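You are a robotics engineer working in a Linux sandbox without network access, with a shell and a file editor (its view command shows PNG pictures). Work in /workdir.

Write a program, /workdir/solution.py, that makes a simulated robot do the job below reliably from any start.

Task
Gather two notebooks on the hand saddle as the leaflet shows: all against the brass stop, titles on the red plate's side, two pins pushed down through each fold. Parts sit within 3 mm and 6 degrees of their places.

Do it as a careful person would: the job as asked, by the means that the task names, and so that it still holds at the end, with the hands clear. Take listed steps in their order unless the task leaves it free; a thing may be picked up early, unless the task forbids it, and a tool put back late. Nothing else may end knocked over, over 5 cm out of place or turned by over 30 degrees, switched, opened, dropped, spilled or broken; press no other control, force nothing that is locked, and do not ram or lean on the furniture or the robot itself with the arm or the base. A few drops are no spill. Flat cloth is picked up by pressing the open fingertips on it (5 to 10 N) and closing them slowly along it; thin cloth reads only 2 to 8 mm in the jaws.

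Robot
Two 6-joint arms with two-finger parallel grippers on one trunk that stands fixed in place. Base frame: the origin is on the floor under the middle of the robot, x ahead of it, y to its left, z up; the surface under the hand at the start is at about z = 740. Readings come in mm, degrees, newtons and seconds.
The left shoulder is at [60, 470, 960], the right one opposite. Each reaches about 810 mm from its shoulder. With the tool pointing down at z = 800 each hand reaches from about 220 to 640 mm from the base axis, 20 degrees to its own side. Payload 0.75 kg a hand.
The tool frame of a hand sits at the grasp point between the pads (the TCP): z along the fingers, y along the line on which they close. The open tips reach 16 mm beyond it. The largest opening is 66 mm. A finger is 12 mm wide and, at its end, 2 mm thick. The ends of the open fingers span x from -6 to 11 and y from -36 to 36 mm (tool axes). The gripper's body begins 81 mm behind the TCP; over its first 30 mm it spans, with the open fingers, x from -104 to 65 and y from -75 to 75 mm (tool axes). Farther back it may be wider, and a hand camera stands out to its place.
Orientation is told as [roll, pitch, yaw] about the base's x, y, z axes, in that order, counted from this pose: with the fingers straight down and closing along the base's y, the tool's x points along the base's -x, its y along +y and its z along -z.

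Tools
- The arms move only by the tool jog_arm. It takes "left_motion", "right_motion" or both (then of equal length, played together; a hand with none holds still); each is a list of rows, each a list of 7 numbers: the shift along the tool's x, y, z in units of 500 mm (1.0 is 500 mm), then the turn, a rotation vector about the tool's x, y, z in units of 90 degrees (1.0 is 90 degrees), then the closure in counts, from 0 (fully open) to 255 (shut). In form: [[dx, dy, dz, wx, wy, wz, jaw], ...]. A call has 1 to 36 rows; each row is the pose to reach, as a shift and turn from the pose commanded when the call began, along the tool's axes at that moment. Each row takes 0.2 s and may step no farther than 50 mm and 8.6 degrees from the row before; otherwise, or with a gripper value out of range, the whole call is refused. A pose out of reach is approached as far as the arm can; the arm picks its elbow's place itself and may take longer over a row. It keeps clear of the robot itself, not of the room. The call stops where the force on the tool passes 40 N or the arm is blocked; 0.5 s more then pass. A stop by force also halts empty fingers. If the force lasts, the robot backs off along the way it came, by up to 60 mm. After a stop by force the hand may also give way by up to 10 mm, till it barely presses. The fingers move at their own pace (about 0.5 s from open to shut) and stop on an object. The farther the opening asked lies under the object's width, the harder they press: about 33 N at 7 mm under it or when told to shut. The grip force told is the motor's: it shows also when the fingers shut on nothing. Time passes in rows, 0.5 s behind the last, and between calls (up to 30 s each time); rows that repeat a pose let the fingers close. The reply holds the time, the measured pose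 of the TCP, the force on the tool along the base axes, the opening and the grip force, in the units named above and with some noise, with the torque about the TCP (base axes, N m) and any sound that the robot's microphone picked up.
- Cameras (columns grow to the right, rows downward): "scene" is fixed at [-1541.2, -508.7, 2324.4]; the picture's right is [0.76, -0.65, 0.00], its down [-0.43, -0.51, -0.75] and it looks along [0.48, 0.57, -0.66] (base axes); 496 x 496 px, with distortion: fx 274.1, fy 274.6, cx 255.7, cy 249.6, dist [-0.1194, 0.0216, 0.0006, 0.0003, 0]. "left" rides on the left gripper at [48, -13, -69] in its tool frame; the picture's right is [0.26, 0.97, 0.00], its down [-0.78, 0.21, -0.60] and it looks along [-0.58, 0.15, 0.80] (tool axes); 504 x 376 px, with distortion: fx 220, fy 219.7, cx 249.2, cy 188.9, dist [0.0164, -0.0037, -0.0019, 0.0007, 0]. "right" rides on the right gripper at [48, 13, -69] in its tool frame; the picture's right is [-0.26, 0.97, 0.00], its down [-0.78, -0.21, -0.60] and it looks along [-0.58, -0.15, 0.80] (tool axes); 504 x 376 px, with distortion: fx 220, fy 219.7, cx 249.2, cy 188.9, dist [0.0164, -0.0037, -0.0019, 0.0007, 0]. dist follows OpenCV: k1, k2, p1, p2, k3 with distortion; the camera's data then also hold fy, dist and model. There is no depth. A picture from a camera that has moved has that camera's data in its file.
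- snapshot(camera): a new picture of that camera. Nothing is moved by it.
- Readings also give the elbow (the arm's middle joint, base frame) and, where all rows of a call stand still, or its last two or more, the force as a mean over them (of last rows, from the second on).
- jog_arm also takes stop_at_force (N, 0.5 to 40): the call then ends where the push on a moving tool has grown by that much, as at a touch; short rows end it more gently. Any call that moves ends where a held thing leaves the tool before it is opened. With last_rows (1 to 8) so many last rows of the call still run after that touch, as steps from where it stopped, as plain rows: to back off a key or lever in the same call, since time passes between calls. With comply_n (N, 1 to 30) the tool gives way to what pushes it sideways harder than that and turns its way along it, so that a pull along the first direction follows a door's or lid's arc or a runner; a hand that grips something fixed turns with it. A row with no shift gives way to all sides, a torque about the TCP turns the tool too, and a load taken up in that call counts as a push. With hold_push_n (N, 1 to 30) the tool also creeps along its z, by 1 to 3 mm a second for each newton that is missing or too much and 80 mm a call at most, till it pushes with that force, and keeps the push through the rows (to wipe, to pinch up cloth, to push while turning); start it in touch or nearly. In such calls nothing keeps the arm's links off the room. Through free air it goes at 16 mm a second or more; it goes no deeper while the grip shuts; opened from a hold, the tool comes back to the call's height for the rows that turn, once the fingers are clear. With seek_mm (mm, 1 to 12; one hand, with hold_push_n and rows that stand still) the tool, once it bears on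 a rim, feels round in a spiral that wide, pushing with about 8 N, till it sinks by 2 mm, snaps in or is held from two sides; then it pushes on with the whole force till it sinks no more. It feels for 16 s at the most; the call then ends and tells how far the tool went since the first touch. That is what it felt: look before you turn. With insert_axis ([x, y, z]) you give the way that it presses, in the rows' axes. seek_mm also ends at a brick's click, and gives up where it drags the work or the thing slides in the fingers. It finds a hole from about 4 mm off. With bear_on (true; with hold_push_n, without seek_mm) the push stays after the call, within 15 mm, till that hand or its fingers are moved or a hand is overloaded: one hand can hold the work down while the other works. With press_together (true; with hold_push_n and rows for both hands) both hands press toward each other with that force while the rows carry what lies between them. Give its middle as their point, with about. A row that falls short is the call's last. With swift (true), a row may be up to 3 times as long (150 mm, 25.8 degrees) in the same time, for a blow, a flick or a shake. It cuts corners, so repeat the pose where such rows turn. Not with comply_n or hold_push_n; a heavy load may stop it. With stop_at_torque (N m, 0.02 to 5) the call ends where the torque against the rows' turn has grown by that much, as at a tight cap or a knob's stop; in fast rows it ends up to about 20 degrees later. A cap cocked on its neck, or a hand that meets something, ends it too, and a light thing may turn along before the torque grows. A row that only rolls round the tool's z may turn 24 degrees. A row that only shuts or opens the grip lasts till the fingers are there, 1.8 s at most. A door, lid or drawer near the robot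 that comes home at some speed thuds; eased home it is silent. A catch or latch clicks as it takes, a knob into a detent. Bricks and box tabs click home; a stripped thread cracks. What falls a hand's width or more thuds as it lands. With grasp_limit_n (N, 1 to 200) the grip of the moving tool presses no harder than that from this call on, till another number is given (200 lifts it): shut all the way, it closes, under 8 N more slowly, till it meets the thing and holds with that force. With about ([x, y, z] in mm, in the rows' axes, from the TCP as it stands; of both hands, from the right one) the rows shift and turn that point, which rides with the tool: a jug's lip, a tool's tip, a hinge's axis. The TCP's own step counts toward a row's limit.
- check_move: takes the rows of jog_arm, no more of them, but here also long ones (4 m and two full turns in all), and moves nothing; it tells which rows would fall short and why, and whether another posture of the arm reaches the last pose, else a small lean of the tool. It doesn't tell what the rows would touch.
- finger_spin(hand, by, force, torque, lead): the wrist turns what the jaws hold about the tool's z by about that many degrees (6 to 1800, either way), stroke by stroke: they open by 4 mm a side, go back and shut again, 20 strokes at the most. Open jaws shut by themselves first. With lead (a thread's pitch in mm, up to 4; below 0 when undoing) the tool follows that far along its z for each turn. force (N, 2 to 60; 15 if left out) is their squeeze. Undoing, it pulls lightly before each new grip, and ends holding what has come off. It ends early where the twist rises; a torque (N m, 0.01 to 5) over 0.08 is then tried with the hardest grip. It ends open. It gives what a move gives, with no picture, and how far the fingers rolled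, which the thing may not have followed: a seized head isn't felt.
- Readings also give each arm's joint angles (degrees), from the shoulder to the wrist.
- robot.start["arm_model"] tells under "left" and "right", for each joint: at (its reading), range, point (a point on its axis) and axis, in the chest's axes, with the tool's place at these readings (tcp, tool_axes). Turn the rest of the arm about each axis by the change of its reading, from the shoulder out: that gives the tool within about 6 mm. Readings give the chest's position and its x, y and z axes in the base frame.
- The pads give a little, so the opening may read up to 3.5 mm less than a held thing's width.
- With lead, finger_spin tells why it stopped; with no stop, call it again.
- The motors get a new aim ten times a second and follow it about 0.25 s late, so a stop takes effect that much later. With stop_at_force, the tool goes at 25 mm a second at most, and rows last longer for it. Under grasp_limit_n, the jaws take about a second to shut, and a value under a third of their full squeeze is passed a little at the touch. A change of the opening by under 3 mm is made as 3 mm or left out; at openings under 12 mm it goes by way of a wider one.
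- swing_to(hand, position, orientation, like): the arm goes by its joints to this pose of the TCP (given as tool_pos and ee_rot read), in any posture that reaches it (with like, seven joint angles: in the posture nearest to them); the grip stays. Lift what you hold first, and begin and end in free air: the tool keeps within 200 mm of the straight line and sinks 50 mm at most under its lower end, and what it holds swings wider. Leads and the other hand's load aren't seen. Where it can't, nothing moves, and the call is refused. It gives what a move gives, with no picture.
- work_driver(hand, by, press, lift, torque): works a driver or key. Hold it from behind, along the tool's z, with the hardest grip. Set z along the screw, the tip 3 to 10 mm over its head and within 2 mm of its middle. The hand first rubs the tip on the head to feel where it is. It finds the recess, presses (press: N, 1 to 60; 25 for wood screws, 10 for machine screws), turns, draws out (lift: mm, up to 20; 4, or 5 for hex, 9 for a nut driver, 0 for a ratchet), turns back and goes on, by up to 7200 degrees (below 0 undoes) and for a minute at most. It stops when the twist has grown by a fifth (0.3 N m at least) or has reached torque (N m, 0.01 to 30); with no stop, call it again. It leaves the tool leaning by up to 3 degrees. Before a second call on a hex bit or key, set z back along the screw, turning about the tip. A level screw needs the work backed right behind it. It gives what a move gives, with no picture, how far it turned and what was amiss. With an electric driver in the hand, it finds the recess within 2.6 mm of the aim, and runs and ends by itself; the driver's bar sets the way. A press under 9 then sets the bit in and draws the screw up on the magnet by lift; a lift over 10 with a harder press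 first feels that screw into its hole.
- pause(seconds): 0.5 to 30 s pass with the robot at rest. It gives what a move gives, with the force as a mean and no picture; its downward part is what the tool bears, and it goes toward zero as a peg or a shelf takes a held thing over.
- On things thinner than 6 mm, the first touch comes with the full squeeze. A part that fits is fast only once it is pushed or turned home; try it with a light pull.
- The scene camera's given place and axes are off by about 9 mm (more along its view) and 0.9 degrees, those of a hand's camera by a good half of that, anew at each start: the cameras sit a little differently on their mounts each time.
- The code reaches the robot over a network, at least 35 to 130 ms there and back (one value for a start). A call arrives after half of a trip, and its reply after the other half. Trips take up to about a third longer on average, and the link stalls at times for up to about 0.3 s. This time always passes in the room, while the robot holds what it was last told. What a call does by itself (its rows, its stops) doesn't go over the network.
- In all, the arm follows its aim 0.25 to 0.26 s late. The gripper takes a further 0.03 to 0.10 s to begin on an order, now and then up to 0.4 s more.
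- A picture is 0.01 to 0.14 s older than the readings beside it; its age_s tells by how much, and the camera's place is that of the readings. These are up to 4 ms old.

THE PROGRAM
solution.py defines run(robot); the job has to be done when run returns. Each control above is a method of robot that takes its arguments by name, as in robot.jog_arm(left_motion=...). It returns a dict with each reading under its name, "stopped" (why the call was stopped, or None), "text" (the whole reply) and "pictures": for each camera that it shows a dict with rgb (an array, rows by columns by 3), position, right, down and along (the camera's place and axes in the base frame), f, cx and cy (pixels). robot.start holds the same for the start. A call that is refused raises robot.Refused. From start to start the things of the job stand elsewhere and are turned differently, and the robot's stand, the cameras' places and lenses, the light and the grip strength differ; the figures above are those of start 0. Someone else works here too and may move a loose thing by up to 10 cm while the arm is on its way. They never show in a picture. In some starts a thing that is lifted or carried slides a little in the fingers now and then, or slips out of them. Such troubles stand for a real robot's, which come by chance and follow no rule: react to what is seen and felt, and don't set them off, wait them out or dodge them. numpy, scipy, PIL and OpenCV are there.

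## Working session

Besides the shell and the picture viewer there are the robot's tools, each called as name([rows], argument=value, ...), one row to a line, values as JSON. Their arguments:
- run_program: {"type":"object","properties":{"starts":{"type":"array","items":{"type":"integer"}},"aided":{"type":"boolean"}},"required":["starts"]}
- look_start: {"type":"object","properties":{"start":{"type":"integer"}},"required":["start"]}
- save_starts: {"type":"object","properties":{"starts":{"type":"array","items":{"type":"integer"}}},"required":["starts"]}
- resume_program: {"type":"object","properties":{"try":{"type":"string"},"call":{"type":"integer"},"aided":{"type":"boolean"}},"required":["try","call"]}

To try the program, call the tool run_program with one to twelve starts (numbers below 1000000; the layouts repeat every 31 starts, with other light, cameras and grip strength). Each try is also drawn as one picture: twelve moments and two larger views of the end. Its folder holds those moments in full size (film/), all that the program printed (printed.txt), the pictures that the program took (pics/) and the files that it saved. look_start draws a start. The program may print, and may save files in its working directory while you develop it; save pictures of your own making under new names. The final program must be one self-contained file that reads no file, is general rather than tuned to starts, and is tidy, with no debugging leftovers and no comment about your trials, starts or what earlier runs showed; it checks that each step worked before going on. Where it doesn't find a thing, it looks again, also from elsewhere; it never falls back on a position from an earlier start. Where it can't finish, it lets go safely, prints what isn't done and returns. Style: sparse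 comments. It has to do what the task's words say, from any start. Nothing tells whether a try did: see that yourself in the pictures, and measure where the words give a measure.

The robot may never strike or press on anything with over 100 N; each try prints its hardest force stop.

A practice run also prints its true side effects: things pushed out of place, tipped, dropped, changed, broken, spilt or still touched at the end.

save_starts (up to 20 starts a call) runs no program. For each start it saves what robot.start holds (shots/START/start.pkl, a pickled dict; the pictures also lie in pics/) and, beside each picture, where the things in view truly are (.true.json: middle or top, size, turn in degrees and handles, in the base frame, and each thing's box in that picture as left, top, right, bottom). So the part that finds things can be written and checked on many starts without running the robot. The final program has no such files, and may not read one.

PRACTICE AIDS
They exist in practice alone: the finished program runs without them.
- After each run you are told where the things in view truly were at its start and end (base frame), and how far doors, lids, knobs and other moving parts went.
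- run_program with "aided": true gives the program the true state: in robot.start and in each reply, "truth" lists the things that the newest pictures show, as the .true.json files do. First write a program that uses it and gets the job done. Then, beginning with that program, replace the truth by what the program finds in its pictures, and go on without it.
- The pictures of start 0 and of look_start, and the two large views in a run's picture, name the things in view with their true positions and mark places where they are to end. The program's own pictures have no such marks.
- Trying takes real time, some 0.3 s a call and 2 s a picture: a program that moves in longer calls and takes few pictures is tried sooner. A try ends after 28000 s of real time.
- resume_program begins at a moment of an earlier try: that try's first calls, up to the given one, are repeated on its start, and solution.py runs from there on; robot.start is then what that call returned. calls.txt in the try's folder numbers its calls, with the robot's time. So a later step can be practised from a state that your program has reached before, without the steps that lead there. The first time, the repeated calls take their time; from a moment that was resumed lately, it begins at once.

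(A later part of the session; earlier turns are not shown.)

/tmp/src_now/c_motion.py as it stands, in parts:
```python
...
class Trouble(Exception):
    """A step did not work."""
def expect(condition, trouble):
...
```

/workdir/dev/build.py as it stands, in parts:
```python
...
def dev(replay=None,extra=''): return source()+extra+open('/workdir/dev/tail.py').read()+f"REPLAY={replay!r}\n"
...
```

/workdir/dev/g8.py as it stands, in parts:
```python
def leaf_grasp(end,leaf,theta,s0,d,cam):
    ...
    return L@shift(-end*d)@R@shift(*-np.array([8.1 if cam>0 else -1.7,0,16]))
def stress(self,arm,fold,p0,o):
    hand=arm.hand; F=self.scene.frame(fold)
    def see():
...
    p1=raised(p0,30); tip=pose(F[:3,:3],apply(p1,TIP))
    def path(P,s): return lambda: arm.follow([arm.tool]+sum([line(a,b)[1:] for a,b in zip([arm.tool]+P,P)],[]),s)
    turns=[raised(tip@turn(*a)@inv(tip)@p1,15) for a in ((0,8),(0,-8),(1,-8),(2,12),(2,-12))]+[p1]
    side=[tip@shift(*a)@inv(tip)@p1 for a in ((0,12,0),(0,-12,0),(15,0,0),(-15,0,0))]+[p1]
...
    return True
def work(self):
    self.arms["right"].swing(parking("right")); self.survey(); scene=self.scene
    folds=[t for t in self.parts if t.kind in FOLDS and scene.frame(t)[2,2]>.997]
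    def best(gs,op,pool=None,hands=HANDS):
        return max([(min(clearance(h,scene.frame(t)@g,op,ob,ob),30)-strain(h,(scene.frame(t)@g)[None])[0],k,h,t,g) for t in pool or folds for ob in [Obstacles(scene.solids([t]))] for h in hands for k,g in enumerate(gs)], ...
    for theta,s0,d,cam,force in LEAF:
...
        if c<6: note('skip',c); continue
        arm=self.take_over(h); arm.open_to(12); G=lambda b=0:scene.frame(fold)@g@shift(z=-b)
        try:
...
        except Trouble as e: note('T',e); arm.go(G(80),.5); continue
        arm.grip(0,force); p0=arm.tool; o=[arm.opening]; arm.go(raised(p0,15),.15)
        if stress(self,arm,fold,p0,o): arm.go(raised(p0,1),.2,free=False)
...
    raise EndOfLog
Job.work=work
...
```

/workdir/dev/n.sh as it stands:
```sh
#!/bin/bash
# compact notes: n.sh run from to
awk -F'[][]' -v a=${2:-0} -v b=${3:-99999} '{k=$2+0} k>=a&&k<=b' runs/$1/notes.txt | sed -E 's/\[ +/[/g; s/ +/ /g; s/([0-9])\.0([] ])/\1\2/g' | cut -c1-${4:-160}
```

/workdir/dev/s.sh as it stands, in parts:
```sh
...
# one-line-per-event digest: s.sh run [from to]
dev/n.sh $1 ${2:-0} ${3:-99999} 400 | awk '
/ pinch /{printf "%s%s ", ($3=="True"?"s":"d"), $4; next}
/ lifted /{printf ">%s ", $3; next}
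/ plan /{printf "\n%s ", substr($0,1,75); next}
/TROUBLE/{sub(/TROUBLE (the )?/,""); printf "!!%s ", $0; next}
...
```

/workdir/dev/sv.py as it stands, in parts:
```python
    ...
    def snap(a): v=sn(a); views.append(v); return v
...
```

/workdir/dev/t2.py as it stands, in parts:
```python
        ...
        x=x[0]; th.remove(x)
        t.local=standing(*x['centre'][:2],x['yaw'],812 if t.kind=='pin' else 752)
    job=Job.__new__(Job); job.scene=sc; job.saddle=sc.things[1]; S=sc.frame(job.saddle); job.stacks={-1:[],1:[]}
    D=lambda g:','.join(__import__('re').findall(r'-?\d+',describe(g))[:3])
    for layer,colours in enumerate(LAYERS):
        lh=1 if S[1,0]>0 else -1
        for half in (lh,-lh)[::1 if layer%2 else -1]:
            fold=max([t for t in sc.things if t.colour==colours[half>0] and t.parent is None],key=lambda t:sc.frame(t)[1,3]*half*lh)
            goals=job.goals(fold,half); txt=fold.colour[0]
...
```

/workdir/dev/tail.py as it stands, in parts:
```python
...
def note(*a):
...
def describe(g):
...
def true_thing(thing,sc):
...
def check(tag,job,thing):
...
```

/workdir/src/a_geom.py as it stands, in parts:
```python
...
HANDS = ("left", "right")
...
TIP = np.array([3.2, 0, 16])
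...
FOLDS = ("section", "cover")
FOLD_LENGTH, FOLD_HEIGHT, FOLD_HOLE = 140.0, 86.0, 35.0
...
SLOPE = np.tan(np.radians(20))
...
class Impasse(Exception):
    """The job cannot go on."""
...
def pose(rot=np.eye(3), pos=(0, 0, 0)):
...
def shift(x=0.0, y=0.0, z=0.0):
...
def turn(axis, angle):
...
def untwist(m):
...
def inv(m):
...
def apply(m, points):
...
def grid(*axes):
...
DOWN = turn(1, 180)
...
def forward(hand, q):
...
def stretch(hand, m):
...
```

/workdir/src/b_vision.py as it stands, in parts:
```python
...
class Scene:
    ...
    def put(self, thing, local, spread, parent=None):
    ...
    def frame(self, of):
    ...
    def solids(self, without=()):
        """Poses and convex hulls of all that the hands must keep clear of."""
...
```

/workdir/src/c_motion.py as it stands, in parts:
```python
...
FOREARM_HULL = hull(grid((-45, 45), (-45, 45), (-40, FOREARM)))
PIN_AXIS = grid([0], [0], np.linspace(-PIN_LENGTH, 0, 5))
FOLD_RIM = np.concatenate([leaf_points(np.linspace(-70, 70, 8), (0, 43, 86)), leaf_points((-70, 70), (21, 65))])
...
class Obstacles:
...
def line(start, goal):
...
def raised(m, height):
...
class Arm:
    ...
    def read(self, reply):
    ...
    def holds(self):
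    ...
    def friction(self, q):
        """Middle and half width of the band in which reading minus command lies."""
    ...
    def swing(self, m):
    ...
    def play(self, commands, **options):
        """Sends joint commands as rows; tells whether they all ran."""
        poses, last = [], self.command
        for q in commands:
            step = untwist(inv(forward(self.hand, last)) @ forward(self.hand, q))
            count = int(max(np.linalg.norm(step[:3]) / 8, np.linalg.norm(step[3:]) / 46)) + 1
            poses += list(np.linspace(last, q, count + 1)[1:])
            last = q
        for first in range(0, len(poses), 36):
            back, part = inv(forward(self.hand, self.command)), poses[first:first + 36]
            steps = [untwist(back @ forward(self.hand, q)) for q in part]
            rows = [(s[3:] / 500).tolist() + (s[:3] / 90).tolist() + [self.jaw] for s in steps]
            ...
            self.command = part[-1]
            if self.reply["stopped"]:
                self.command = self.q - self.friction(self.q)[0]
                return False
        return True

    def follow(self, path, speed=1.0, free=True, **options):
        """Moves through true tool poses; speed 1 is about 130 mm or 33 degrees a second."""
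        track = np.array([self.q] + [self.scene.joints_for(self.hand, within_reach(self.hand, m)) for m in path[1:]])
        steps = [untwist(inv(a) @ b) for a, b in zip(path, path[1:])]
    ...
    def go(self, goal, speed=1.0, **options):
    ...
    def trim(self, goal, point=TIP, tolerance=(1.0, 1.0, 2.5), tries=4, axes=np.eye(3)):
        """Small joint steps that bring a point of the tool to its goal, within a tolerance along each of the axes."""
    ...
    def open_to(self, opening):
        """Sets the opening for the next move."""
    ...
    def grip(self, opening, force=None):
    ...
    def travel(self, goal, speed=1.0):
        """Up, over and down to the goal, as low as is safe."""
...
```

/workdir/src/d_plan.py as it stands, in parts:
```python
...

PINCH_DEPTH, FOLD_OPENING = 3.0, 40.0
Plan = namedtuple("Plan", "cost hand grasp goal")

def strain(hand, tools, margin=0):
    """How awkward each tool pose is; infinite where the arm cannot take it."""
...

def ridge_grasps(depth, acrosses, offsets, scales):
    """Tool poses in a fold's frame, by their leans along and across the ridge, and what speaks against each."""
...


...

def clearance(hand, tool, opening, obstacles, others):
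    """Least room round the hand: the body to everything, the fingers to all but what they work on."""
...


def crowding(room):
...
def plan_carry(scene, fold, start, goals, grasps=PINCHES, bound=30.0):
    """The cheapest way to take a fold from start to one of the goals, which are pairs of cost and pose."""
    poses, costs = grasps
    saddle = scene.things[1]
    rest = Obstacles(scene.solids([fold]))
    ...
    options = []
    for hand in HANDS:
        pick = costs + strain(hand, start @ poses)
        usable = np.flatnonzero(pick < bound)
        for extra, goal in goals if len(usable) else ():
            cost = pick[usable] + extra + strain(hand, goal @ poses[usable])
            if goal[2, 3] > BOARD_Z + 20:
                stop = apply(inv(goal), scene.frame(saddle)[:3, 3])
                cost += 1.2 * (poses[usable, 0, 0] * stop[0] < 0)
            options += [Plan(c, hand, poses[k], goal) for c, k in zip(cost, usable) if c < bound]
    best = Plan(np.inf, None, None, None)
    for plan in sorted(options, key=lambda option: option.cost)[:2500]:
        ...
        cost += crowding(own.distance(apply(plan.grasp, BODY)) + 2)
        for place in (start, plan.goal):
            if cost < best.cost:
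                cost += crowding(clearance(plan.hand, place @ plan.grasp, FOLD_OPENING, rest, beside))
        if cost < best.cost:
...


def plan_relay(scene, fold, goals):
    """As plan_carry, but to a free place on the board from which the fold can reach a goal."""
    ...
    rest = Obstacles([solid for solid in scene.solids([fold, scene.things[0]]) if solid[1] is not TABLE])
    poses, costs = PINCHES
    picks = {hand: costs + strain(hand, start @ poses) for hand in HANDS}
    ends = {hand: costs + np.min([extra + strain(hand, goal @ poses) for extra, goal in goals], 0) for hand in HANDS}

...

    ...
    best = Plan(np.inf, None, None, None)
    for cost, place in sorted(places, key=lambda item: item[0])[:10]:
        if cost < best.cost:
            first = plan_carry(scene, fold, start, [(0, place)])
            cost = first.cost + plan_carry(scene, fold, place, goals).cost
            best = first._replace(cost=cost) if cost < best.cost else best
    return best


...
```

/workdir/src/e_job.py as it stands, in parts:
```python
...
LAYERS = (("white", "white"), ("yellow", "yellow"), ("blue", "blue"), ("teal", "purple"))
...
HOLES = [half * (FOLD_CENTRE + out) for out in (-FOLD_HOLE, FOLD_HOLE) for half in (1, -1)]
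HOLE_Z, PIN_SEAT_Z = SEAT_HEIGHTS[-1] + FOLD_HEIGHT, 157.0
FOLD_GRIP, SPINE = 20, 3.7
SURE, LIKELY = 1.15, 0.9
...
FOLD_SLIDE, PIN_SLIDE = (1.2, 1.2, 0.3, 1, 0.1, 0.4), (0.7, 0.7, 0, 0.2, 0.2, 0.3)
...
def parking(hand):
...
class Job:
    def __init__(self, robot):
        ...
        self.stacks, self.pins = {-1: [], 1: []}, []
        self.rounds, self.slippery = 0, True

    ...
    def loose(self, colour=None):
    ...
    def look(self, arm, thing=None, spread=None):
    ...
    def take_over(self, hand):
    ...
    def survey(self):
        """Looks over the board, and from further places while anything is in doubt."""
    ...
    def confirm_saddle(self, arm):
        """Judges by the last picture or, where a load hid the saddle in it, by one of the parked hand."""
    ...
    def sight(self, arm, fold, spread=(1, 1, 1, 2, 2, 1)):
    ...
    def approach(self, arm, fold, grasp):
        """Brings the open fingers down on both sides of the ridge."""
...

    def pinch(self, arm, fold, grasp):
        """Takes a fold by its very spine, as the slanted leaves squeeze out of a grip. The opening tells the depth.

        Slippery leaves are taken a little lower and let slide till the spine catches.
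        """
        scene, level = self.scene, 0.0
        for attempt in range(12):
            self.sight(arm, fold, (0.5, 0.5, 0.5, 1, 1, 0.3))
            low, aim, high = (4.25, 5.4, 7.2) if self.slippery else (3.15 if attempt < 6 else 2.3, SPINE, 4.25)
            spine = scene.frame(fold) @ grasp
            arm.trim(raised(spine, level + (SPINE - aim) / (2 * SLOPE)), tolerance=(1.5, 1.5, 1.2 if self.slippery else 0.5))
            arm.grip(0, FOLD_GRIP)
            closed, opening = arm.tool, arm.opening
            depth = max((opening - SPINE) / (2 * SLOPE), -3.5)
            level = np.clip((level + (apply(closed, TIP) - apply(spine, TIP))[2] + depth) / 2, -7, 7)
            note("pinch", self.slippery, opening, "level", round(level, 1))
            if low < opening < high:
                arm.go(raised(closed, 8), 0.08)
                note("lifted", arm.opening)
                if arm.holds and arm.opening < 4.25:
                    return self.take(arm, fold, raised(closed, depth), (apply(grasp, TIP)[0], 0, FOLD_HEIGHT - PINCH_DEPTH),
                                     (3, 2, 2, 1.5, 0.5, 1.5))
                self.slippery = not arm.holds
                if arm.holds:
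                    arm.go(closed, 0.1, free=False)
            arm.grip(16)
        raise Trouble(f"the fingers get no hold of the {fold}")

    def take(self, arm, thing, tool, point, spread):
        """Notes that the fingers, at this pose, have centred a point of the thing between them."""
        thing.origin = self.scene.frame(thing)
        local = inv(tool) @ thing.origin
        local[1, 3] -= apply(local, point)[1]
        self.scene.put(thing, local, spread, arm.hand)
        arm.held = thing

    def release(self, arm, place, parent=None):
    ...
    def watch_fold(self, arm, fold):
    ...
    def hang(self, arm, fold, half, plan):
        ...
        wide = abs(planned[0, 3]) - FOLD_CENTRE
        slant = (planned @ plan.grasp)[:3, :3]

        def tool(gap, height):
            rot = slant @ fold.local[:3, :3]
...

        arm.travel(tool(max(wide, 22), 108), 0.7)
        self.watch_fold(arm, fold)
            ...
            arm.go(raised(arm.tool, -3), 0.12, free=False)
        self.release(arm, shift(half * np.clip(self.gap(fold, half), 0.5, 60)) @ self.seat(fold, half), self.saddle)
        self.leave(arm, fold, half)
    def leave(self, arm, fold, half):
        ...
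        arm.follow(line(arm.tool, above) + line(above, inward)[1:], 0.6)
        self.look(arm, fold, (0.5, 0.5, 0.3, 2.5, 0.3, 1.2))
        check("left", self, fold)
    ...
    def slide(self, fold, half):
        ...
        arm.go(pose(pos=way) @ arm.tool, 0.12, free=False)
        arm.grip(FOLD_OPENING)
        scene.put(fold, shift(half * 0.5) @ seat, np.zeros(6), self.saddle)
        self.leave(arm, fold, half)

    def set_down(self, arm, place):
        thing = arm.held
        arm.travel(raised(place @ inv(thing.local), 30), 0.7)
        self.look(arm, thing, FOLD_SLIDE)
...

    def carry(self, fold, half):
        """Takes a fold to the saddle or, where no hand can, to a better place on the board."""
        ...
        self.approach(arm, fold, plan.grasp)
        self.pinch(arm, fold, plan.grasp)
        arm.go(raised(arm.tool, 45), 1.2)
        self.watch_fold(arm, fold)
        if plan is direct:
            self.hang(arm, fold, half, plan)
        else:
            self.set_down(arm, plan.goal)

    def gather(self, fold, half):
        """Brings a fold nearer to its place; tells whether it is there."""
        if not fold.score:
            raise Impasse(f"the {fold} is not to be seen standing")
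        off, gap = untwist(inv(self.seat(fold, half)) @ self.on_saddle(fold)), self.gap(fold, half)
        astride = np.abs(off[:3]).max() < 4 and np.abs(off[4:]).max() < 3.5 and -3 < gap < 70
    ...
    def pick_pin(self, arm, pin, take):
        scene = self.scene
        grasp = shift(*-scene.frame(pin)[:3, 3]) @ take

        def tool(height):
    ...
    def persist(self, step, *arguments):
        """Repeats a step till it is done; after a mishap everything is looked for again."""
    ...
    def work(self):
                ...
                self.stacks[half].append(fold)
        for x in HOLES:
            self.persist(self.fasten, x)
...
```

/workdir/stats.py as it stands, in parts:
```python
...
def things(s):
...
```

```bash
cd /workdir && for s in 2 4; do echo "== $s"; dev/n.sh 031_start$s 0 9999 220 | grep -v -E ' pick | odd |left the tool|facing' | sed 's/SPINE //; s/off-\?[0-9] //' | head -30; done
```

```text
== 2
[19] survey [5.3, 2.5, 3.5] [1.6, 1.6, 1.4, 1.5, 1.5, 1.6, 1.5, 1.6, 1.4, 1.5, 1.5, 1.5, 1.5]
[37] l white 4 along30 across-0 cam-1 0.1/0.3:3.6 | 3.6 3.6 t0 3.6 3.6 3.6 3.6 3.6 3.6 t0
[57] l white 4 along45 across-0 cam-1 0.0/0.1:3.9 | 3.9 3.9 t0 3.9 3.9 3.9 3.9 3.9 3.9 t0
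[79] l white 2 along30 across-0 cam-1 -0.3/-0.3:4.5 0.2/-0.2:4.2 | 3.9 3.9 t0 3.9 3.9 3.9 3.9 3.9 3.9 t1
[106] l white 7 along30 across-0 cam-1 0.7/0.6:2.7 -0.9/-0.2:3.6 | 3.6 3.6 t1 3.6 3.6 3.6 3.6 3.6 3.6 t1
[126] l white 4 along20 across-0 cam-1 -0.5/-0.2:3.9 | 3.9 3.9 t0 3.9 3.9 3.9 3.9 3.9 3.9 t1
[145] l white 4 along30 across8 cam-1 -0.5/-0.3:4.2 | 3.9 3.9 t7 3.9 3.9 3.9 3.9 3.9 3.9 t6
[165] l white 4 along30 across16 cam-1 -0.2/0.3:3.6 | 2.7 2.7 t4 2.7 2.7 2.7 2.7 2.7 2.7 t5
[181] l white 4 along45 across16 cam-1 -0.9/-0.6:4.8 -0.1/-0.6:4.5 0.1/-0.3:4.2 | 0.0
[199] l white 4 along30 across24 cam-1 -0.1/-3.2:7.5 -0.4/0.1:4.5 0.7/1.0:3.9 | 0.0
[224] l white 4 along-60 across-0 cam+1 0.5/1.1:3 0.2/0.3:3.6 | 3.6 3.6 t0 3.6 3.6 3.6 3.6 3.6 3.6 t1
[246] l white 3 along-35 across-0 cam+1 -0.7/0.0:3.9 | 3.9 3.9 t0 3.9 3.9 3.9 3.9 3.9 3.9 t0
[267] l white 4 along0 across-0 cam+1 0.1/0.6:3.9 | 3.9 3.9 t0 3.9 3.9 3.9 3.9 3.9 3.9 t0
[291] l white 6 along35 across12 cam+1 0.2/0.1:4.5 0.6/0.7:4.2 | 3.6 3.6 t8 3.6 3.6 3.6 3.6 3.6 3.6 t10
[312] l white 5 along35 across-0 cam+1 0.4/0.5:3.6 | 3.6 3.6 t0 3.6 3.6 3.6 3.6 3.6 3.6 t0
[315] cpu 17
== 4
[19] survey [3.9, 1.9, 2] [1.6, 1.6, 1.5, 1.6, 1.6, 1.6, 1.6, 1.3, 1.3, 1.5, 1.5, 1.5, 1.5]
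[37] r blue 4 along30 across-0 cam-1 0.1/0.6:3.8 | 3.8 3.8 t0 3.8 3.8 3.7 3.7 3.7 3.7 t1
[58] r blue 4 along-45 across-0 cam+1 -0.2/0.7:3.8 | 3.8 3.8 t0 3.8 3.8 3.8 3.8 3.8 3.7 t0
[83] r blue 2 along-30 across-0 cam+1 -0.1/1.5:3.1 -0.2/0.2:4 | 3.8 3.8 t0 3.8 3.8 3.1 3.1 3.1 3.1 t3
[106] r blue 7 along-30 across-0 cam+1 0.3/1.1:3.5 0.6/0.9:3.8 | 3.8 3.8 t0 3.8 3.8 3.8 3.8 3.8 3.7 t0
[122] r blue 4 along-20 across-0 cam+1 0.5/0.9:3.8 | 3.8 3.8 t0 3.8 X2
[145] r blue 4 along-30 across-8 cam+1 0.3/1.3:3.4 0.3/1.0:3.8 | 3.7 3.6 t5 3.6 3.6 3.6 3.6 3.6 3.6 t6
[159] r blue 4 along-30 across-16 cam+1 0.5/1.7:3.6 | 3.1 3.1 t5 3.1 3.1 X3
[173] r blue 4 along-45 across-16 cam+1 0.1/0.1:4 | 2.8 2.8 t4 2.8 2.8 X3
[183] r blue 4 along-30 across-24 cam+1 0.3/1.7:3.6 | 0.0
[197] r blue 4 along-60 across-0 cam+1 0.6/0.4:3.6 | 3.7 3.7 t0 3.7 X2
[229] r blue 3 along-35 across-0 cam+1 0.7/1.5:3 0.5/1.1:3.4 0.2/1.0:3.8 | 3.8 3.8 t0 3.8 3.8 3.7 3.7 3.7 3.7 t1
[248] r blue 4 along0 across-0 cam+1 1.3/1.5:3.8 | 3.8 3.8 t1 3.8 3.8 3.8 3.8 X5
[268] r blue 6 along35 across-12 cam+1 -0.2/0.8:4 | 3.6 3.6 t8 3.6 3.6 3.5 3.5 3.5 3.5 t9
[290] r blue 5 along35 across-0 cam+1 0.1/-1.1:5 -0.0/0.2:3.8 | 3.8 3.8 t0 3.8 3.8 3.8 3.7 2.9 2.9 t4
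[293] cpu 16
```

```bash
cd /workdir && python3 - <<'EOF'
s=open('dev/g6.py').read()
head=s[:s.index("def stress(")]
body='''def stress(self,arm,fold,p0,o):
    hand=arm.hand; F=self.scene.frame(fold)
    def see():
        arm.snap(); tt=true_thing(fold,self.scene); o.append(f"{apply(inv(arm.tool),tt['centre'])}t{tt['tilt']}".replace('  ',' ').replace('[ ','['))
    p1=raised(p0,30); tip=pose(F[:3,:3],apply(p1,TIP))
    def path(P,s): return lambda: arm.follow([arm.tool]+sum([line(a,b)[1:] for a,b in zip([arm.tool]+P,P)],[]),s)
    turns=[raised(tip@turn(*a)@inv(tip)@p1,15) for a in ((0,8),(0,-8),(1,-8),(2,12),(2,-12))]+[p1]
    side=[tip@shift(*a)@inv(tip)@p1 for a in ((0,12,0),(0,-12,0),(15,0,0),(-15,0,0))]+[p1]
    for k,stage in enumerate((path([raised(p0,45),p1],1.2),path([raised(p0,130),p1],.7),path(turns+side,.7),path([raised(p0,130),p1],1.5),path(turns+side,1.3))):
        ok=stage(); see()
        if not ok: o.append(f'X{k}'); return False
    return True
def work(self):
    self.arms["right"].swing(parking("right")); self.survey(); scene=self.scene
    folds=[t for t in self.parts if t.kind in FOLDS and scene.frame(t)[2,2]>.997]
    def best(gs,op,pool=None,hands=HANDS):
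        return max([(min(clearance(h,scene.frame(t)@g,op,ob,ob),30)-strain(h,(scene.frame(t)@g)[None])[0],k,h,t,g) for t in pool or folds for ob in [Obstacles(scene.solids([t]))] for h in hands for k,g in enumerate(gs)],key=lambda x:x[0])
    for theta,s0,d,cam,force in LEAF:
        c,k,h,fold,g=best([leaf_grasp(e,l,theta,s0,d,cam) for e in(1,-1) for l in(1,-1)],12,[t for t in folds if t.kind=='section'],['right'])
        if c<6: note('skip',c); continue
        arm=self.take_over(h); arm.open_to(12); G=lambda b=0:scene.frame(fold)@g@shift(z=-b)
        try:
            arm.travel(raised(G(50),20)); self.sight(arm,fold,(1,1,3,4,4,1)); arm.go(G(25),.4); self.sight(arm,fold); arm.go(G(),.2); self.sight(arm,fold); arm.trim(G(),tolerance=(1.2,1.2,2.5))
        except Trouble as e: note('T',e); arm.go(G(80),.5); continue
        arm.grip(0,force); p0=arm.tool; o=[arm.opening]; arm.go(raised(p0,15),.15)
        if stress(self,arm,fold,p0,o): arm.go(raised(p0,1),.2,free=False)
        note('LEAF',h,fold,theta,s0,d,cam,force,'|',*o); arm.grip(12); arm.go(arm.tool@shift(z=-50),.4); arm.go(raised(arm.tool,20)); self.look(arm,fold,(1,1,3,4,4,1))
    raise EndOfLog
Job.work=work
LEAF=[(30,65,8,1,200),(40,55,10,1,200),(40,55,10,1,10),(45,55,10,-1,200),(25,75,7,1,200),(30,65,6,1,200),(25,65,5,1,200),(20,65,4,1,200),(35,45,6,1,200),(30,65,8,1,15)]
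'''
open('dev/g8.py','w').write(head+body)
EOF
python3 dev/build.py dev/g8.py
```

```text
(no output)
```

run_program(starts=[4], aided=true)

```text
start 4: the program ran to its end; ended at 418 s after 263 calls; force stops 0; side effects: none; picture: runs/032_start4/film.png
truly, at the start (base frame, mm): gathering saddle middle [497.0, -80.0, 824.0], turned -85.0 degrees; white folded section middle [342.0, 315.0, 795.0], turned -90.0 degrees; white folded section middle [615.0, -347.0, 794.0], turned 178.0 degrees; yellow folded section middle [325.0, -162.0, 795.0], turned -135.0 degrees; yellow folded section middle [595.0, 343.0, 795.0], turned 49.0 degrees; blue folded section middle [448.0, 335.0, 795.0], turned 113.0 degrees; blue folded section middle [340.0, -325.0, 795.0], turned -90.0 degrees; teal folded cover middle [370.0, 141.0, 795.0], turned -90.0 degrees; purple folded cover middle [461.0, -340.0, 795.0], turned -74.0 degrees; red register pin middle [320.0, 19.0, 782.0], turned -90.0 degrees; red register pin middle [320.0, -31.0, 782.0], turned -90.0 degrees; red register pin middle [375.0, 19.0, 782.0], turned -90.0 degrees; red register pin middle [375.0, -31.0, 782.0], turned -90.0 degrees; gathering board middle [446.0, -5.0, 757.0], turned -90.0 degrees
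truly, at the end (base frame, mm): gathering saddle middle [497.0, -80.0, 824.0], turned -85.0 degrees; white folded section middle [342.0, 315.0, 795.0], turned -90.0 degrees; white folded section middle [615.0, -347.0, 794.0], turned 178.0 degrees; yellow folded section middle [325.0, -162.0, 795.0], turned -135.0 degrees; yellow folded section middle [595.0, 343.0, 795.0], turned 49.0 degrees; blue folded section middle [448.0, 335.0, 795.0], turned 113.0 degrees; blue folded section middle [327.0, -312.0, 795.0], turned -92.0 degrees; teal folded cover middle [370.0, 141.0, 795.0], turned -90.0 degrees; purple folded cover middle [461.0, -340.0, 795.0], turned -74.0 degrees; red register pin middle [320.0, 19.0, 782.0], turned -90.0 degrees; red register pin middle [320.0, -31.0, 782.0], turned -90.0 degrees; red register pin middle [375.0, 19.0, 782.0], turned -90.0 degrees; red register pin middle [375.0, -31.0, 782.0], turned -90.0 degrees; gathering board middle [446.0, -5.0, 757.0], turned -90.0 degrees
GOOD 0 bad white[-407 -120   43]a5 white[276  94  42]a83 yellow[  67 -178   43]a50 yellow[-413  134   43]a46
```

```bash
cd /workdir && for s in 4; do echo "== $s"; dev/n.sh 032_start$s 0 9999 220 | grep -v -E ' pick | odd |facing' | sed 's/LEAF right//; s/ section//' | head -30; done
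```

```text
== 4
[19] survey [3.8, 1.9, 2] [1.6, 1.6, 1.6, 1.6, 1.6, 1.6, 1.6, 1.3, 1.3, 1.5, 1.5, 1.5, 1.5]
[40]  blue 30 65 8 1 200 | 0.2 [74.8 -9.9 25.5]t1 [73.8 -10.3 27.7]t2 [74 -10.4 28.2]t2 [74.1 -9.8 27.9]t2 [73.6 -10 28.2]t2
[63] STOPPED stopped in row 8 (right hand): the held thing left the tool; the commanded pose is now the measured one
[64]  blue 40 55 10 1 200 | 0.2 [66.4 20.2 38.4]t1 [66.8 20.1 38.9]t2 [65.9 20.9 39.1]t1 [54.6 11.1 74.2]t0 X3
[89]  blue 40 55 10 1 10 | 0.2 [64 -10.1 42.7]t0 [63.9 -10.6 43.3]t1 [63.9 -10.3 43.6]t1 [64.1 -10.4 42.6]t1 [64.5 -10.4 42.8]t1
[114]  blue 45 55 10 -1 200 | 0.2 [-54.2 -20.3 47.5]t1 [-54.4 -19.4 47.9]t0 [-53.6 -19.3 50.3]t2 [-49.8 -19.7 54.4]t7 [-49.9 -20.4 54.1]t7
[139]  blue 25 75 7 1 200 | 0.2 [81.7 20.4 7.7]t1 [81.6 19.4 7.9]t0 [82 19.8 7.6]t1 [82.3 19.5 7.7]t1 [81.7 20.3 8]t1
[163]  blue 30 65 6 1 200 | 0.2 [76.2 -10.7 26.5]t1 [76.3 -10.5 25.9]t1 [75.9 -10.1 26.2]t1 [76.6 -10.8 26.5]t1 [76.2 -10 26.3]t1
[186]  blue 25 65 5 1 200 | 0.2 [78.8 -11 20.8]t1 [78.9 -10.4 20]t1 [78.9 -10.4 20.4]t1 [78.9 -10.3 20.5]t1 [79.4 -10.6 20.2]t1
[210]  blue 20 65 4 1 200 | 0.2 [80.7 20 13.5]t1 [81.4 20 13.5]t0 [80.4 20.9 13.5]t1 [80.8 19.8 13.1]t0 [80.8 20.6 13.2]t1
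[233]  blue 35 45 6 1 200 | 0.2 [67.2 19.9 45.5]t1 [67 19.8 45]t1 [67.5 20.2 45]t1 [67.3 19.9 45.1]t1 [66.6 20.2 45.1]t1
[258]  blue 30 65 8 1 15 | 0.2 [75.2 -10 26]t1 [75.6 -10.2 25.8]t1 [75.7 -10.1 25.7]t1 [76.1 -11 26.1]t1 [75.9 -10.3 25.4]t1
[263] cpu 18
```

```bash
cd /workdir && cp -r src src_v5 && python3 - <<'EOF'
import re
p='src/d_plan.py'; s=open(p).read()
old=s[s.index("def ridge_grasps("):s.index("def clearance(")]
new='''def ridge_grasps(acrosses, offsets, scales, swivels):
    """Tool poses in a fold's frame, as it is taken and as it is then held, and what speaks against each.

    The fingers lean along the ridge, so that one corner of each meets the spine.
    """
    rows = grid(np.arange(20, 61, 5), acrosses, offsets, (1, -1), (1, -1))
    poses = [[shift(offset, 0, FOLD_HEIGHT - PINCH_DEPTH) @ turn(0, across * share) @ turn(1, along * way)
              @ turn(2, 90 - 90 * side) @ DOWN @ shift(*-TIP + (4.9 * side * way, 0, 0))
              for along, across, offset, way, side in rows] for share in (1, not swivels)]
    return *np.array(poses), (((rows[:, :3] - (28, 0, 0)) / scales) ** 2).sum(1)


PINCHES = ridge_grasps(np.arange(-12, 13, 4), (-5, 0, 5), (22, 5, 3), True)
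DRAGS = ridge_grasps(np.arange(-16, 17, 4), (-60, -48, -20, 0, 20, 48, 60), (22, 6, 40), False)


'''
s=s.replace(old,new)
s=s.replace('''"cost hand grasp goal")''','''"cost hand grasp goal tool")''')
s=s.replace('''    poses, costs = grasps
''','''    takes, holds, costs = grasps
''').replace("pick = costs + strain(hand, start @ poses)\n","pick = costs + strain(hand, start @ takes)\n")
s=s.replace("strain(hand, goal @ poses[usable])","strain(hand, goal @ holds[usable])").replace("(poses[usable, 0, 0] * stop[0] < 0)","(holds[usable, 0, 0] * stop[0] < 0)")
s=s.replace("Plan(c, hand, poses[k], goal) for","Plan(c, hand, takes[k], goal, goal @ holds[k]) for")
s=s.replace("Plan(np.inf, None, None, None)","NO_PLAN").replace('''goal tool")
''','''goal tool")
NO_PLAN = Plan(np.inf, None, None, None, None)
''')
s=s.replace('''        for place in (start, plan.goal):
            if cost < best.cost:
                cost += crowding(clearance(plan.hand, place @ plan.grasp, FOLD_OPENING, rest, beside))''','''        for tool in (start @ plan.grasp, plan.tool):
            if cost < best.cost:
                cost += crowding(clearance(plan.hand, tool, FOLD_OPENING, rest, beside))''')
s=s.replace('''    poses, costs = PINCHES
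    picks = {hand: costs + strain(hand, start @ poses) for hand in HANDS}''','''    takes, poses, costs = PINCHES
    picks = {hand: costs + strain(hand, start @ takes) for hand in HANDS}''')
s=s.replace("PINCH_DEPTH, FOLD_OPENING = 3.0, 40.0","PINCH_DEPTH, FOLD_OPENING = 3.0, 36.0")
open(p,'w').write(s)
p='dev/t2.py'; s=open(p).read()
s=s.replace('''else 752)
''','''else 752)
        if t.kind in FOLDS and x['tilt']>5:
            B=sc.things[0].local; c=shift(*x['centre'])@turn(2,x['yaw']); foot=grid((-70,70),(-32,32),[0])
            def err(m):
                p=apply(m,foot); on=(np.abs(apply(inv(B),p)[:,:2])<(420,160)).all(1); return np.abs(p[:,2]-np.where(on,752,740)).sum()
            t.local=min([c@turn(2,a)@turn(0,x['tilt'])@turn(2,-a)@shift(z=-43) for a in range(0,360,10)],key=err)
''')
open(p,'w').write(s)
EOF
(OMP_NUM_THREADS=1 python3 dev/t2.py $(seq 0 15) > /tmp/t2a & OMP_NUM_THREADS=1 python3 dev/t2.py $(seq 16 30) > /tmp/t2b; wait); cat /tmp/t2a /tmp/t2b
```

```text
0 wR0 wL0 yL0 yR0 bR0 bL0 tL0 pR0 1s
1 wR2 wL0 yL15(20,12,-10;r0) yR2 bR2 bL0 pR0>L0 tR3 3s
2 wR0 wL0 yL0 yR0 bR0 bL0 tL0 pR0 1s
3 wR8(-20,12,5;r0) wL0 yL0 yR0 bR0 bL0 tL0 pR0 1s
4 wR1 wL0 yL0 yR0 bR0 bL0 tL0 pR0 1s
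5 wR8>L8(-40,-0,4;r12) wL0 yL5(-35,-8,4;r0) yL8(40,-0,-4;r12) bR6>L6(-45,-0,3;r6) bL0 pR0>L0 tL5(45,-0,-3;r6) 33s
6 wR1 wL5(-35,-0,4;r12) yL5(-35,-0,4;r12) yR1 bR1 bL5(-40,-0,4;r12) tL5(-40,-0,4;r12) pR1 0s
7 wR0 wL0 yL0 yR0 bR0 bL0 tL0 pR0 1s
8 wR1 wL0 yL8(35,12,-4;r0) yR1 bR1 bL0 tL0 pR5(25,-0,-4;r12) 1s
9 wR2 wL0 yL0 yR2 bR2 bL0 tL0 pR3 1s
10 wR9(30,-12,-4;r0) wL0 yL0 yR0 bR0 bL0 tL0 pR0 1s
11 wR0 wL3 yL3 yR0 bR0 bL3 pR3>L3 tL0>R0 3s
12 wR0 wL0 yL1 yR0 bR0 bL1 tL0 pR0 0s
13 wR0 wL0 yL0 yR0 bR0 bL0 pR0>L0 tR2 1s
14 wR18>L14(35,-0,-4;r24) wL4 yL12(20,-12,-5;r18) yL13(-35,-0,4;r24) bR13>L13(-35,-0,4;r24) bL4 tL4 pR14>L14(-35,-0,4;r24) 7s
15 wR1 wL2 yL2 yR0 bR0 bL2 tL2 pR0 1s
16 wR2 wL0 yL1 yR0 bR0 bL0 tL0 pR0 1s
17 wR7(45,-0,-3;r12)s6 wL0 yL0 yR7(45,-0,-3;r12)s6 bR7(50,-0,-3;r12)s6 bL0 tL0 pR7(50,-0,-3;r12)s6 4s
18 wFAIL wL0 yL0 yL15(-45,-0,-2;r18) bR14>L14(-45,-0,-2;r18) bL0 pR0>L0 tL14(45,-0,2;r18) 33s
19 wR0 wL0 yL0 yL0 bR0 bL0 pR0>L0 tL0 1s
20 wR0 wL0 yL0 yR0 bR0 bL0 tL0 pR0 1s
21 wR0 wL0 yL0 yR0 bR0 bL0 tL0 pR0 1s
22 wR1 wL0 yL0 yR0 bR0 bL0 tL0 pR0 1s
23 wR4 wL0 yL0 yR5(35,-0,-4;r12)s3 bR4 bL0 tL0 pR4 0s
24 wR0 wL2 yL2 yR0 bR0 bL2 pR3>L3 tL1>R0 3s
25 wR0 wL0 yL0 yR0 bR0 bL0 tL0 pR0 1s
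26 wR1 wL2 yL2 yR0 bR0 bL2 pR2>L2 tL1>R0 2s
27 wR0 wL0 yL0 yR0 bR0 bL0 tL1 pR0 1s
28 wR0 wL0 yL0 yR0 bR0 bL0 tL0 pR0 1s
29 wR0 wL0 yL1 yR0 bR0 bL0 tL0 pR0 1s
30 wR0 wL0 yL0 yR0 bR0 bL0 tL0 pR0 1s
```

```bash
cd /workdir && python3 - <<'EOF'
s=open('dev/t2.py').read()
s=s[:s.index("    for layer,colours in enumerate")]+'''    fold=min([t for t in sc.things if t.colour=='white'],key=lambda t:t.local[1,3]); F=fold.local; print(F)
    takes,holds,costs=PINCHES
    for h in HANDS:
        c=costs+strain(h,F@takes); ob=Obstacles(sc.solids([fold]))
        for k in np.argsort(c)[:3]: print(h,round(c[k],1),describe(takes[k]),stretch(h,F@takes[k]),clearance(h,F@takes[k],36,ob,ob))
    for half in (1,-1):
        goals=job.goals(fold,half); print(half,plan_carry(sc,fold,F,goals).cost,plan_relay(sc,fold,goals).cost)
'''
open('/tmp/t6.py','w').write(s)
EOF
OMP_NUM_THREADS=1 python3 /tmp/t6.py 18
```

```text
[[   0.2   -1.0    0.2  625.9]
 [   1.0    0.2   -0.0 -249.4]
 [   0.0    0.2    1.0  745.8]
 [   0.0    0.0    0.0    1.0]]
left inf along20 across12 off-10 cam-1 885.5271907865136 -2.5025486831669355
left inf along20 across12 off-10 cam+1 889.2927813633991 3.413483697506166
left inf along-20 across12 off-0 cam-1 974.9496322969251 29.568452561280992
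right 2.0 along-45 across4 off3 cam+1 575.0823550833903 52.63716078962102
right 2.0 along-40 across4 off4 cam+1 581.4598206113099 50.4281510610173
right 2.0 along-45 across4 off3 cam-1 577.1575969251296 45.15115770275236
1 inf 4.173312170262565
-1 inf inf
```

```bash
cd /workdir && python3 - <<'EOF'
p='src/e_job.py'; s=open(p).read()
def rep(a,b,new):
    global s
    i=s.index(a); j=s.index(b,i); s=s[:i]+new+s[j:]
s=s.replace("FOLD_GRIP, SPINE = 20, 3.7","FOLD_GRIP, SPINE = 4, 4.1")
s=s.replace("self.rounds, self.slippery = 0, True","self.rounds, self.levels, self.pin_lean = 0, dict.fromkeys(HANDS, 0.0), None")
rep("    def pinch(self","    def take(self",'''    def pinch(self, arm, fold, grasp):
        """Closes lightly on the very spine, as the slanted leaves squeeze out of a grip. The opening tells the depth."""
        for attempt in range(12):
            self.sight(arm, fold, (0.5, 0.5, 0.5, 1, 1, 0.3))
            spine, level = self.scene.frame(fold) @ grasp, self.levels[arm.hand]
            arm.trim(raised(spine, level), tolerance=(1.5, 1.5, 0.5))
            arm.grip(0, FOLD_GRIP)
            height = (apply(arm.tool, TIP) - apply(spine, TIP))[2]
            depth = max((arm.opening - SPINE) / (2 * SLOPE), -3)
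            note("pinch", round(level, 1), f"{height:.1f}:{arm.opening}")
            if SPINE - 0.55 - 0.05 * attempt < arm.opening < SPINE + 0.5 + 0.04 * attempt:
                return
            self.levels[arm.hand] = np.clip(level + 0.6 * (height + depth - level), -6, 6)
            arm.grip(16)
        raise Trouble(f"the fingers find no hold on the {fold}")

    def lift(self, arm, fold, grasp):
        """Takes a fold up; its spine swivels to lie flat between the fingers."""
        for _ in range(5):
            self.pinch(arm, fold, grasp)
            closed = arm.tool
            arm.go(raised(closed, 8), 0.1)
            note("lifted", arm.opening)
            if arm.holds and arm.opening > SPINE - 1:
                point = (apply(grasp, TIP)[0], 0, FOLD_HEIGHT - PINCH_DEPTH)
                self.take(arm, fold, closed, point, (3, 2, 2, 1.5, 0.5, 1.5))
                swivel = Rotation.from_rotvec(0.8 * np.cross((0, 1, 0), fold.local[1, :3]) * np.sign(fold.local[1, 1]))
                fold.local = fold.local @ shift(*point) @ pose(swivel.as_matrix()) @ inv(shift(*point))
                return
            if arm.holds:
                arm.go(closed, 0.1, free=False)
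            arm.grip(16)
        raise Trouble(f"the {fold} does not stay in the fingers")

''')
rep("        slant = (planned","        def tool(gap",'''        slant = (inv(saddle) @ plan.tool)[:3, :3]

''')
rep("        arm.travel(tool(max(wide, 22), 108)","        self.release(arm, shift(half",'''        arm.travel(tool(max(wide, 22), 108), 1.1)
        self.watch_fold(arm, fold)
        self.confirm_saddle(arm)
        arm.go(tool(max(wide, 14), 62), 0.5)
        self.watch_fold(arm, fold)
        for gap, height in ((5, 22), (-1, 14), (-1.5, 1)) if wide < 10 else ((wide, 22), (wide, 1)):
            if arm.holds and height < 22:
                self.look(arm, fold, FOLD_SLIDE)
                check("held", self, fold)
            if arm.holds:
                arm.go(tool(gap, height), 0.2, free=False)
''')
s=s.replace("self.look(arm, fold, (0.5, 0.5, 0.3, 2.5, 0.3, 1.2))","self.look(arm, fold, (0.5, 0.15, 0.3, 2.5, 0.3, 0.15))")
rep("        self.sight(arm, fold, (0.5, 0.5, 0.5, 1, 1, 0.3))\n        arm.trim(scene.frame(fold) @ plan.grasp","        arm.grip(FOLD_OPENING)\n        scene.put",'''        self.pinch(arm, fold, plan.grasp)
        above, gap = raised(arm.tool, 4), self.gap(fold, half)
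        goal = pose(pos=-half * (gap + 2) * scene.frame(self.saddle)[:3, 0]) @ above
        arm.follow(line(arm.tool, above) + line(above, goal)[1:], 0.12, free=False)
        note("slid", arm.opening)
''')
s=s.replace('''        scene.put(fold, shift(half * 0.5) @ seat, np.zeros(6), self.saddle)
''','''        scene.put(fold, shift(half * 0.5) @ seat, (0, 0, 0, gap / 3, 0, 0), self.saddle)
''')
rep("    def carry(self","    def gather(self",'''    def route(self, fold, half):
        """The best plan for a fold, and whether it leads straight to the saddle or to a better place on the board."""
        goals = self.goals(fold, half)
        direct = plan_carry(self.scene, fold, self.scene.frame(fold), goals)
        relay = plan_relay(self.scene, fold, goals) if direct.cost > 5 else direct
        return (direct, True) if direct.cost <= relay.cost + 3 else (relay, False)

    def carry(self, fold, half):
        plan, direct = self.route(fold, half)
        note("plan", fold, half, plan.hand, round(plan.cost, 1), direct, describe(plan.grasp), plan.hand and untwist(inv(self.scene.frame(self.saddle)) @ plan.goal))
        expect(plan.hand, f"the {fold} cannot be reached")
        arm = self.take_over(plan.hand)
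        self.approach(arm, fold, plan.grasp)
        self.lift(arm, fold, plan.grasp)
        arm.go(raised(arm.tool, 40), 0.6)
        self.watch_fold(arm, fold)
        if direct:
            self.hang(arm, fold, half, plan)
        else:
            self.set_down(arm, plan.goal)

''')
s=s.replace('''        if not fold.score:
            raise Impasse(f"the {fold} is not to be seen standing")
''','''        expect(fold.score, f"the {fold} is not to be seen standing")
''')
rep("        scene = self.scene\n        left_half","        for x in HOLES:",'''        left_half = 1 if self.scene.frame(self.saddle)[1, 0] > 0 else -1
        for layer, colours in enumerate(LAYERS):
            for half in (left_half, -left_half)[::1 if layer % 2 else -1]:
                folds = sorted(self.loose(colours[half > 0]), key=lambda t: -t.local[1, 3] * half * left_half)
                if len(folds) == 2 and self.effort(folds, half) > 15:
                    folds = min(folds, folds[::-1], key=lambda order: self.effort(order, half))
                self.persist(self.gather, folds[0], half)
                self.stacks[half].append(folds[0])
''')
s=s.replace('''    def work(self):''','''    def effort(self, folds, half):
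        plans = [self.route(fold, side) for fold, side in zip(folds, (half, -half))]
        return sum(plan.cost + 3 * (not direct) for plan, direct in plans)

    def work(self):''')
s=s.replace("arm.travel(raised(place @ inv(thing.local), 30), 0.7)","arm.travel(raised(place @ inv(thing.local), 30), 1.1)")
open(p,'w').write(s)

p='src/d_plan.py'; s=open(p).read()
s=s.replace("key=lambda item: item[0])[:10]:","key=lambda item: item[0])[:24]:")
s=s.replace('''            first = plan_carry(scene, fold, start, [(0, place)])
            cost = first.cost + plan_carry(scene, fold, place, goals).cost
''','''            first = plan_carry(scene, fold, start, [(0, place)])
            cost = first.cost + (plan_carry(scene, fold, place, goals).cost if first.hand else 0)
''')
open(p,'w').write(s)

p='src/c_motion.py'; s=open(p).read()
s=s.replace('''                self.command = self.q - self.friction(self.q)[0]
                return False
''','''                self.command = self.q - self.friction(self.q)[0]
                return False
            if np.abs(untwist(inv(forward(self.hand, self.q)) @ forward(self.hand, self.command)) / ASTRAY).max() > 1:
                note("ASTRAY", self.q, self.command)
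                self.swing(raised(forward(self.hand, self.q), 10))
                return False
''')
s=s.replace('''PIN_AXIS =''','''ASTRAY = np.array([9, 9, 9, 35, 35, 35])
PIN_AXIS =''')
open(p,'w').write(s)
p='dev/s.sh'; s=open(p).read()
s=s.replace('''/ pinch /{printf "%s%s ", ($3=="True"?"s":"d"), $4; next}''','''/ pinch /{printf "%s ", $4; next}
/ slid /{printf "~%s ", $3; next}
/ASTRAY|REFUSED|Error/{printf "%s ", $0; next}''').replace("substr($0,1,75)","substr($0,1,70)").replace("400 | awk","400 | sed -E 's/ (section|cover)//; s/True //; s/across-0 //; s/ off-?[0-9] / /; s/along/a/; s/across/c/; s/cam//' | awk")
open(p,'w').write(s)
EOF
python3 - <<'EOF'
import sys; sys.path[:0]=['/workdir','/workdir/dev']
import os; os.chdir('/workdir')
import build; exec(build.dev())
# largest command-vs-reading errors in an earlier run
for run in ('029_start17','029_start9'):
    import subprocess
    print(subprocess.run(f"grep -c . runs/{run}/notes.txt",shell=True,capture_output=True,text=True).stdout.strip())
# swivel sign check
L=inv(shift(0,0,83)@turn(0,10)@turn(1,30)@DOWN)
for side in (0,180):
    l=turn(2,side)@L; sw=Rotation.from_rotvec(np.cross((0,1,0),l[1,:3])*np.sign(l[1,1])); print((l@pose(sw.as_matrix()))[:3,1]*100)
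EOF
sed -i 's/(direct.cost>5)/(direct.cost>5)/' dev/t2.py; OMP_NUM_THREADS=1 python3 /tmp/t6.py 18 | tail -2
```

```text
245
202
[ -0.0 100.0   0.1]
[   0.0 -100.0    0.1]
1 inf 4.173312170262565
-1 inf inf
```

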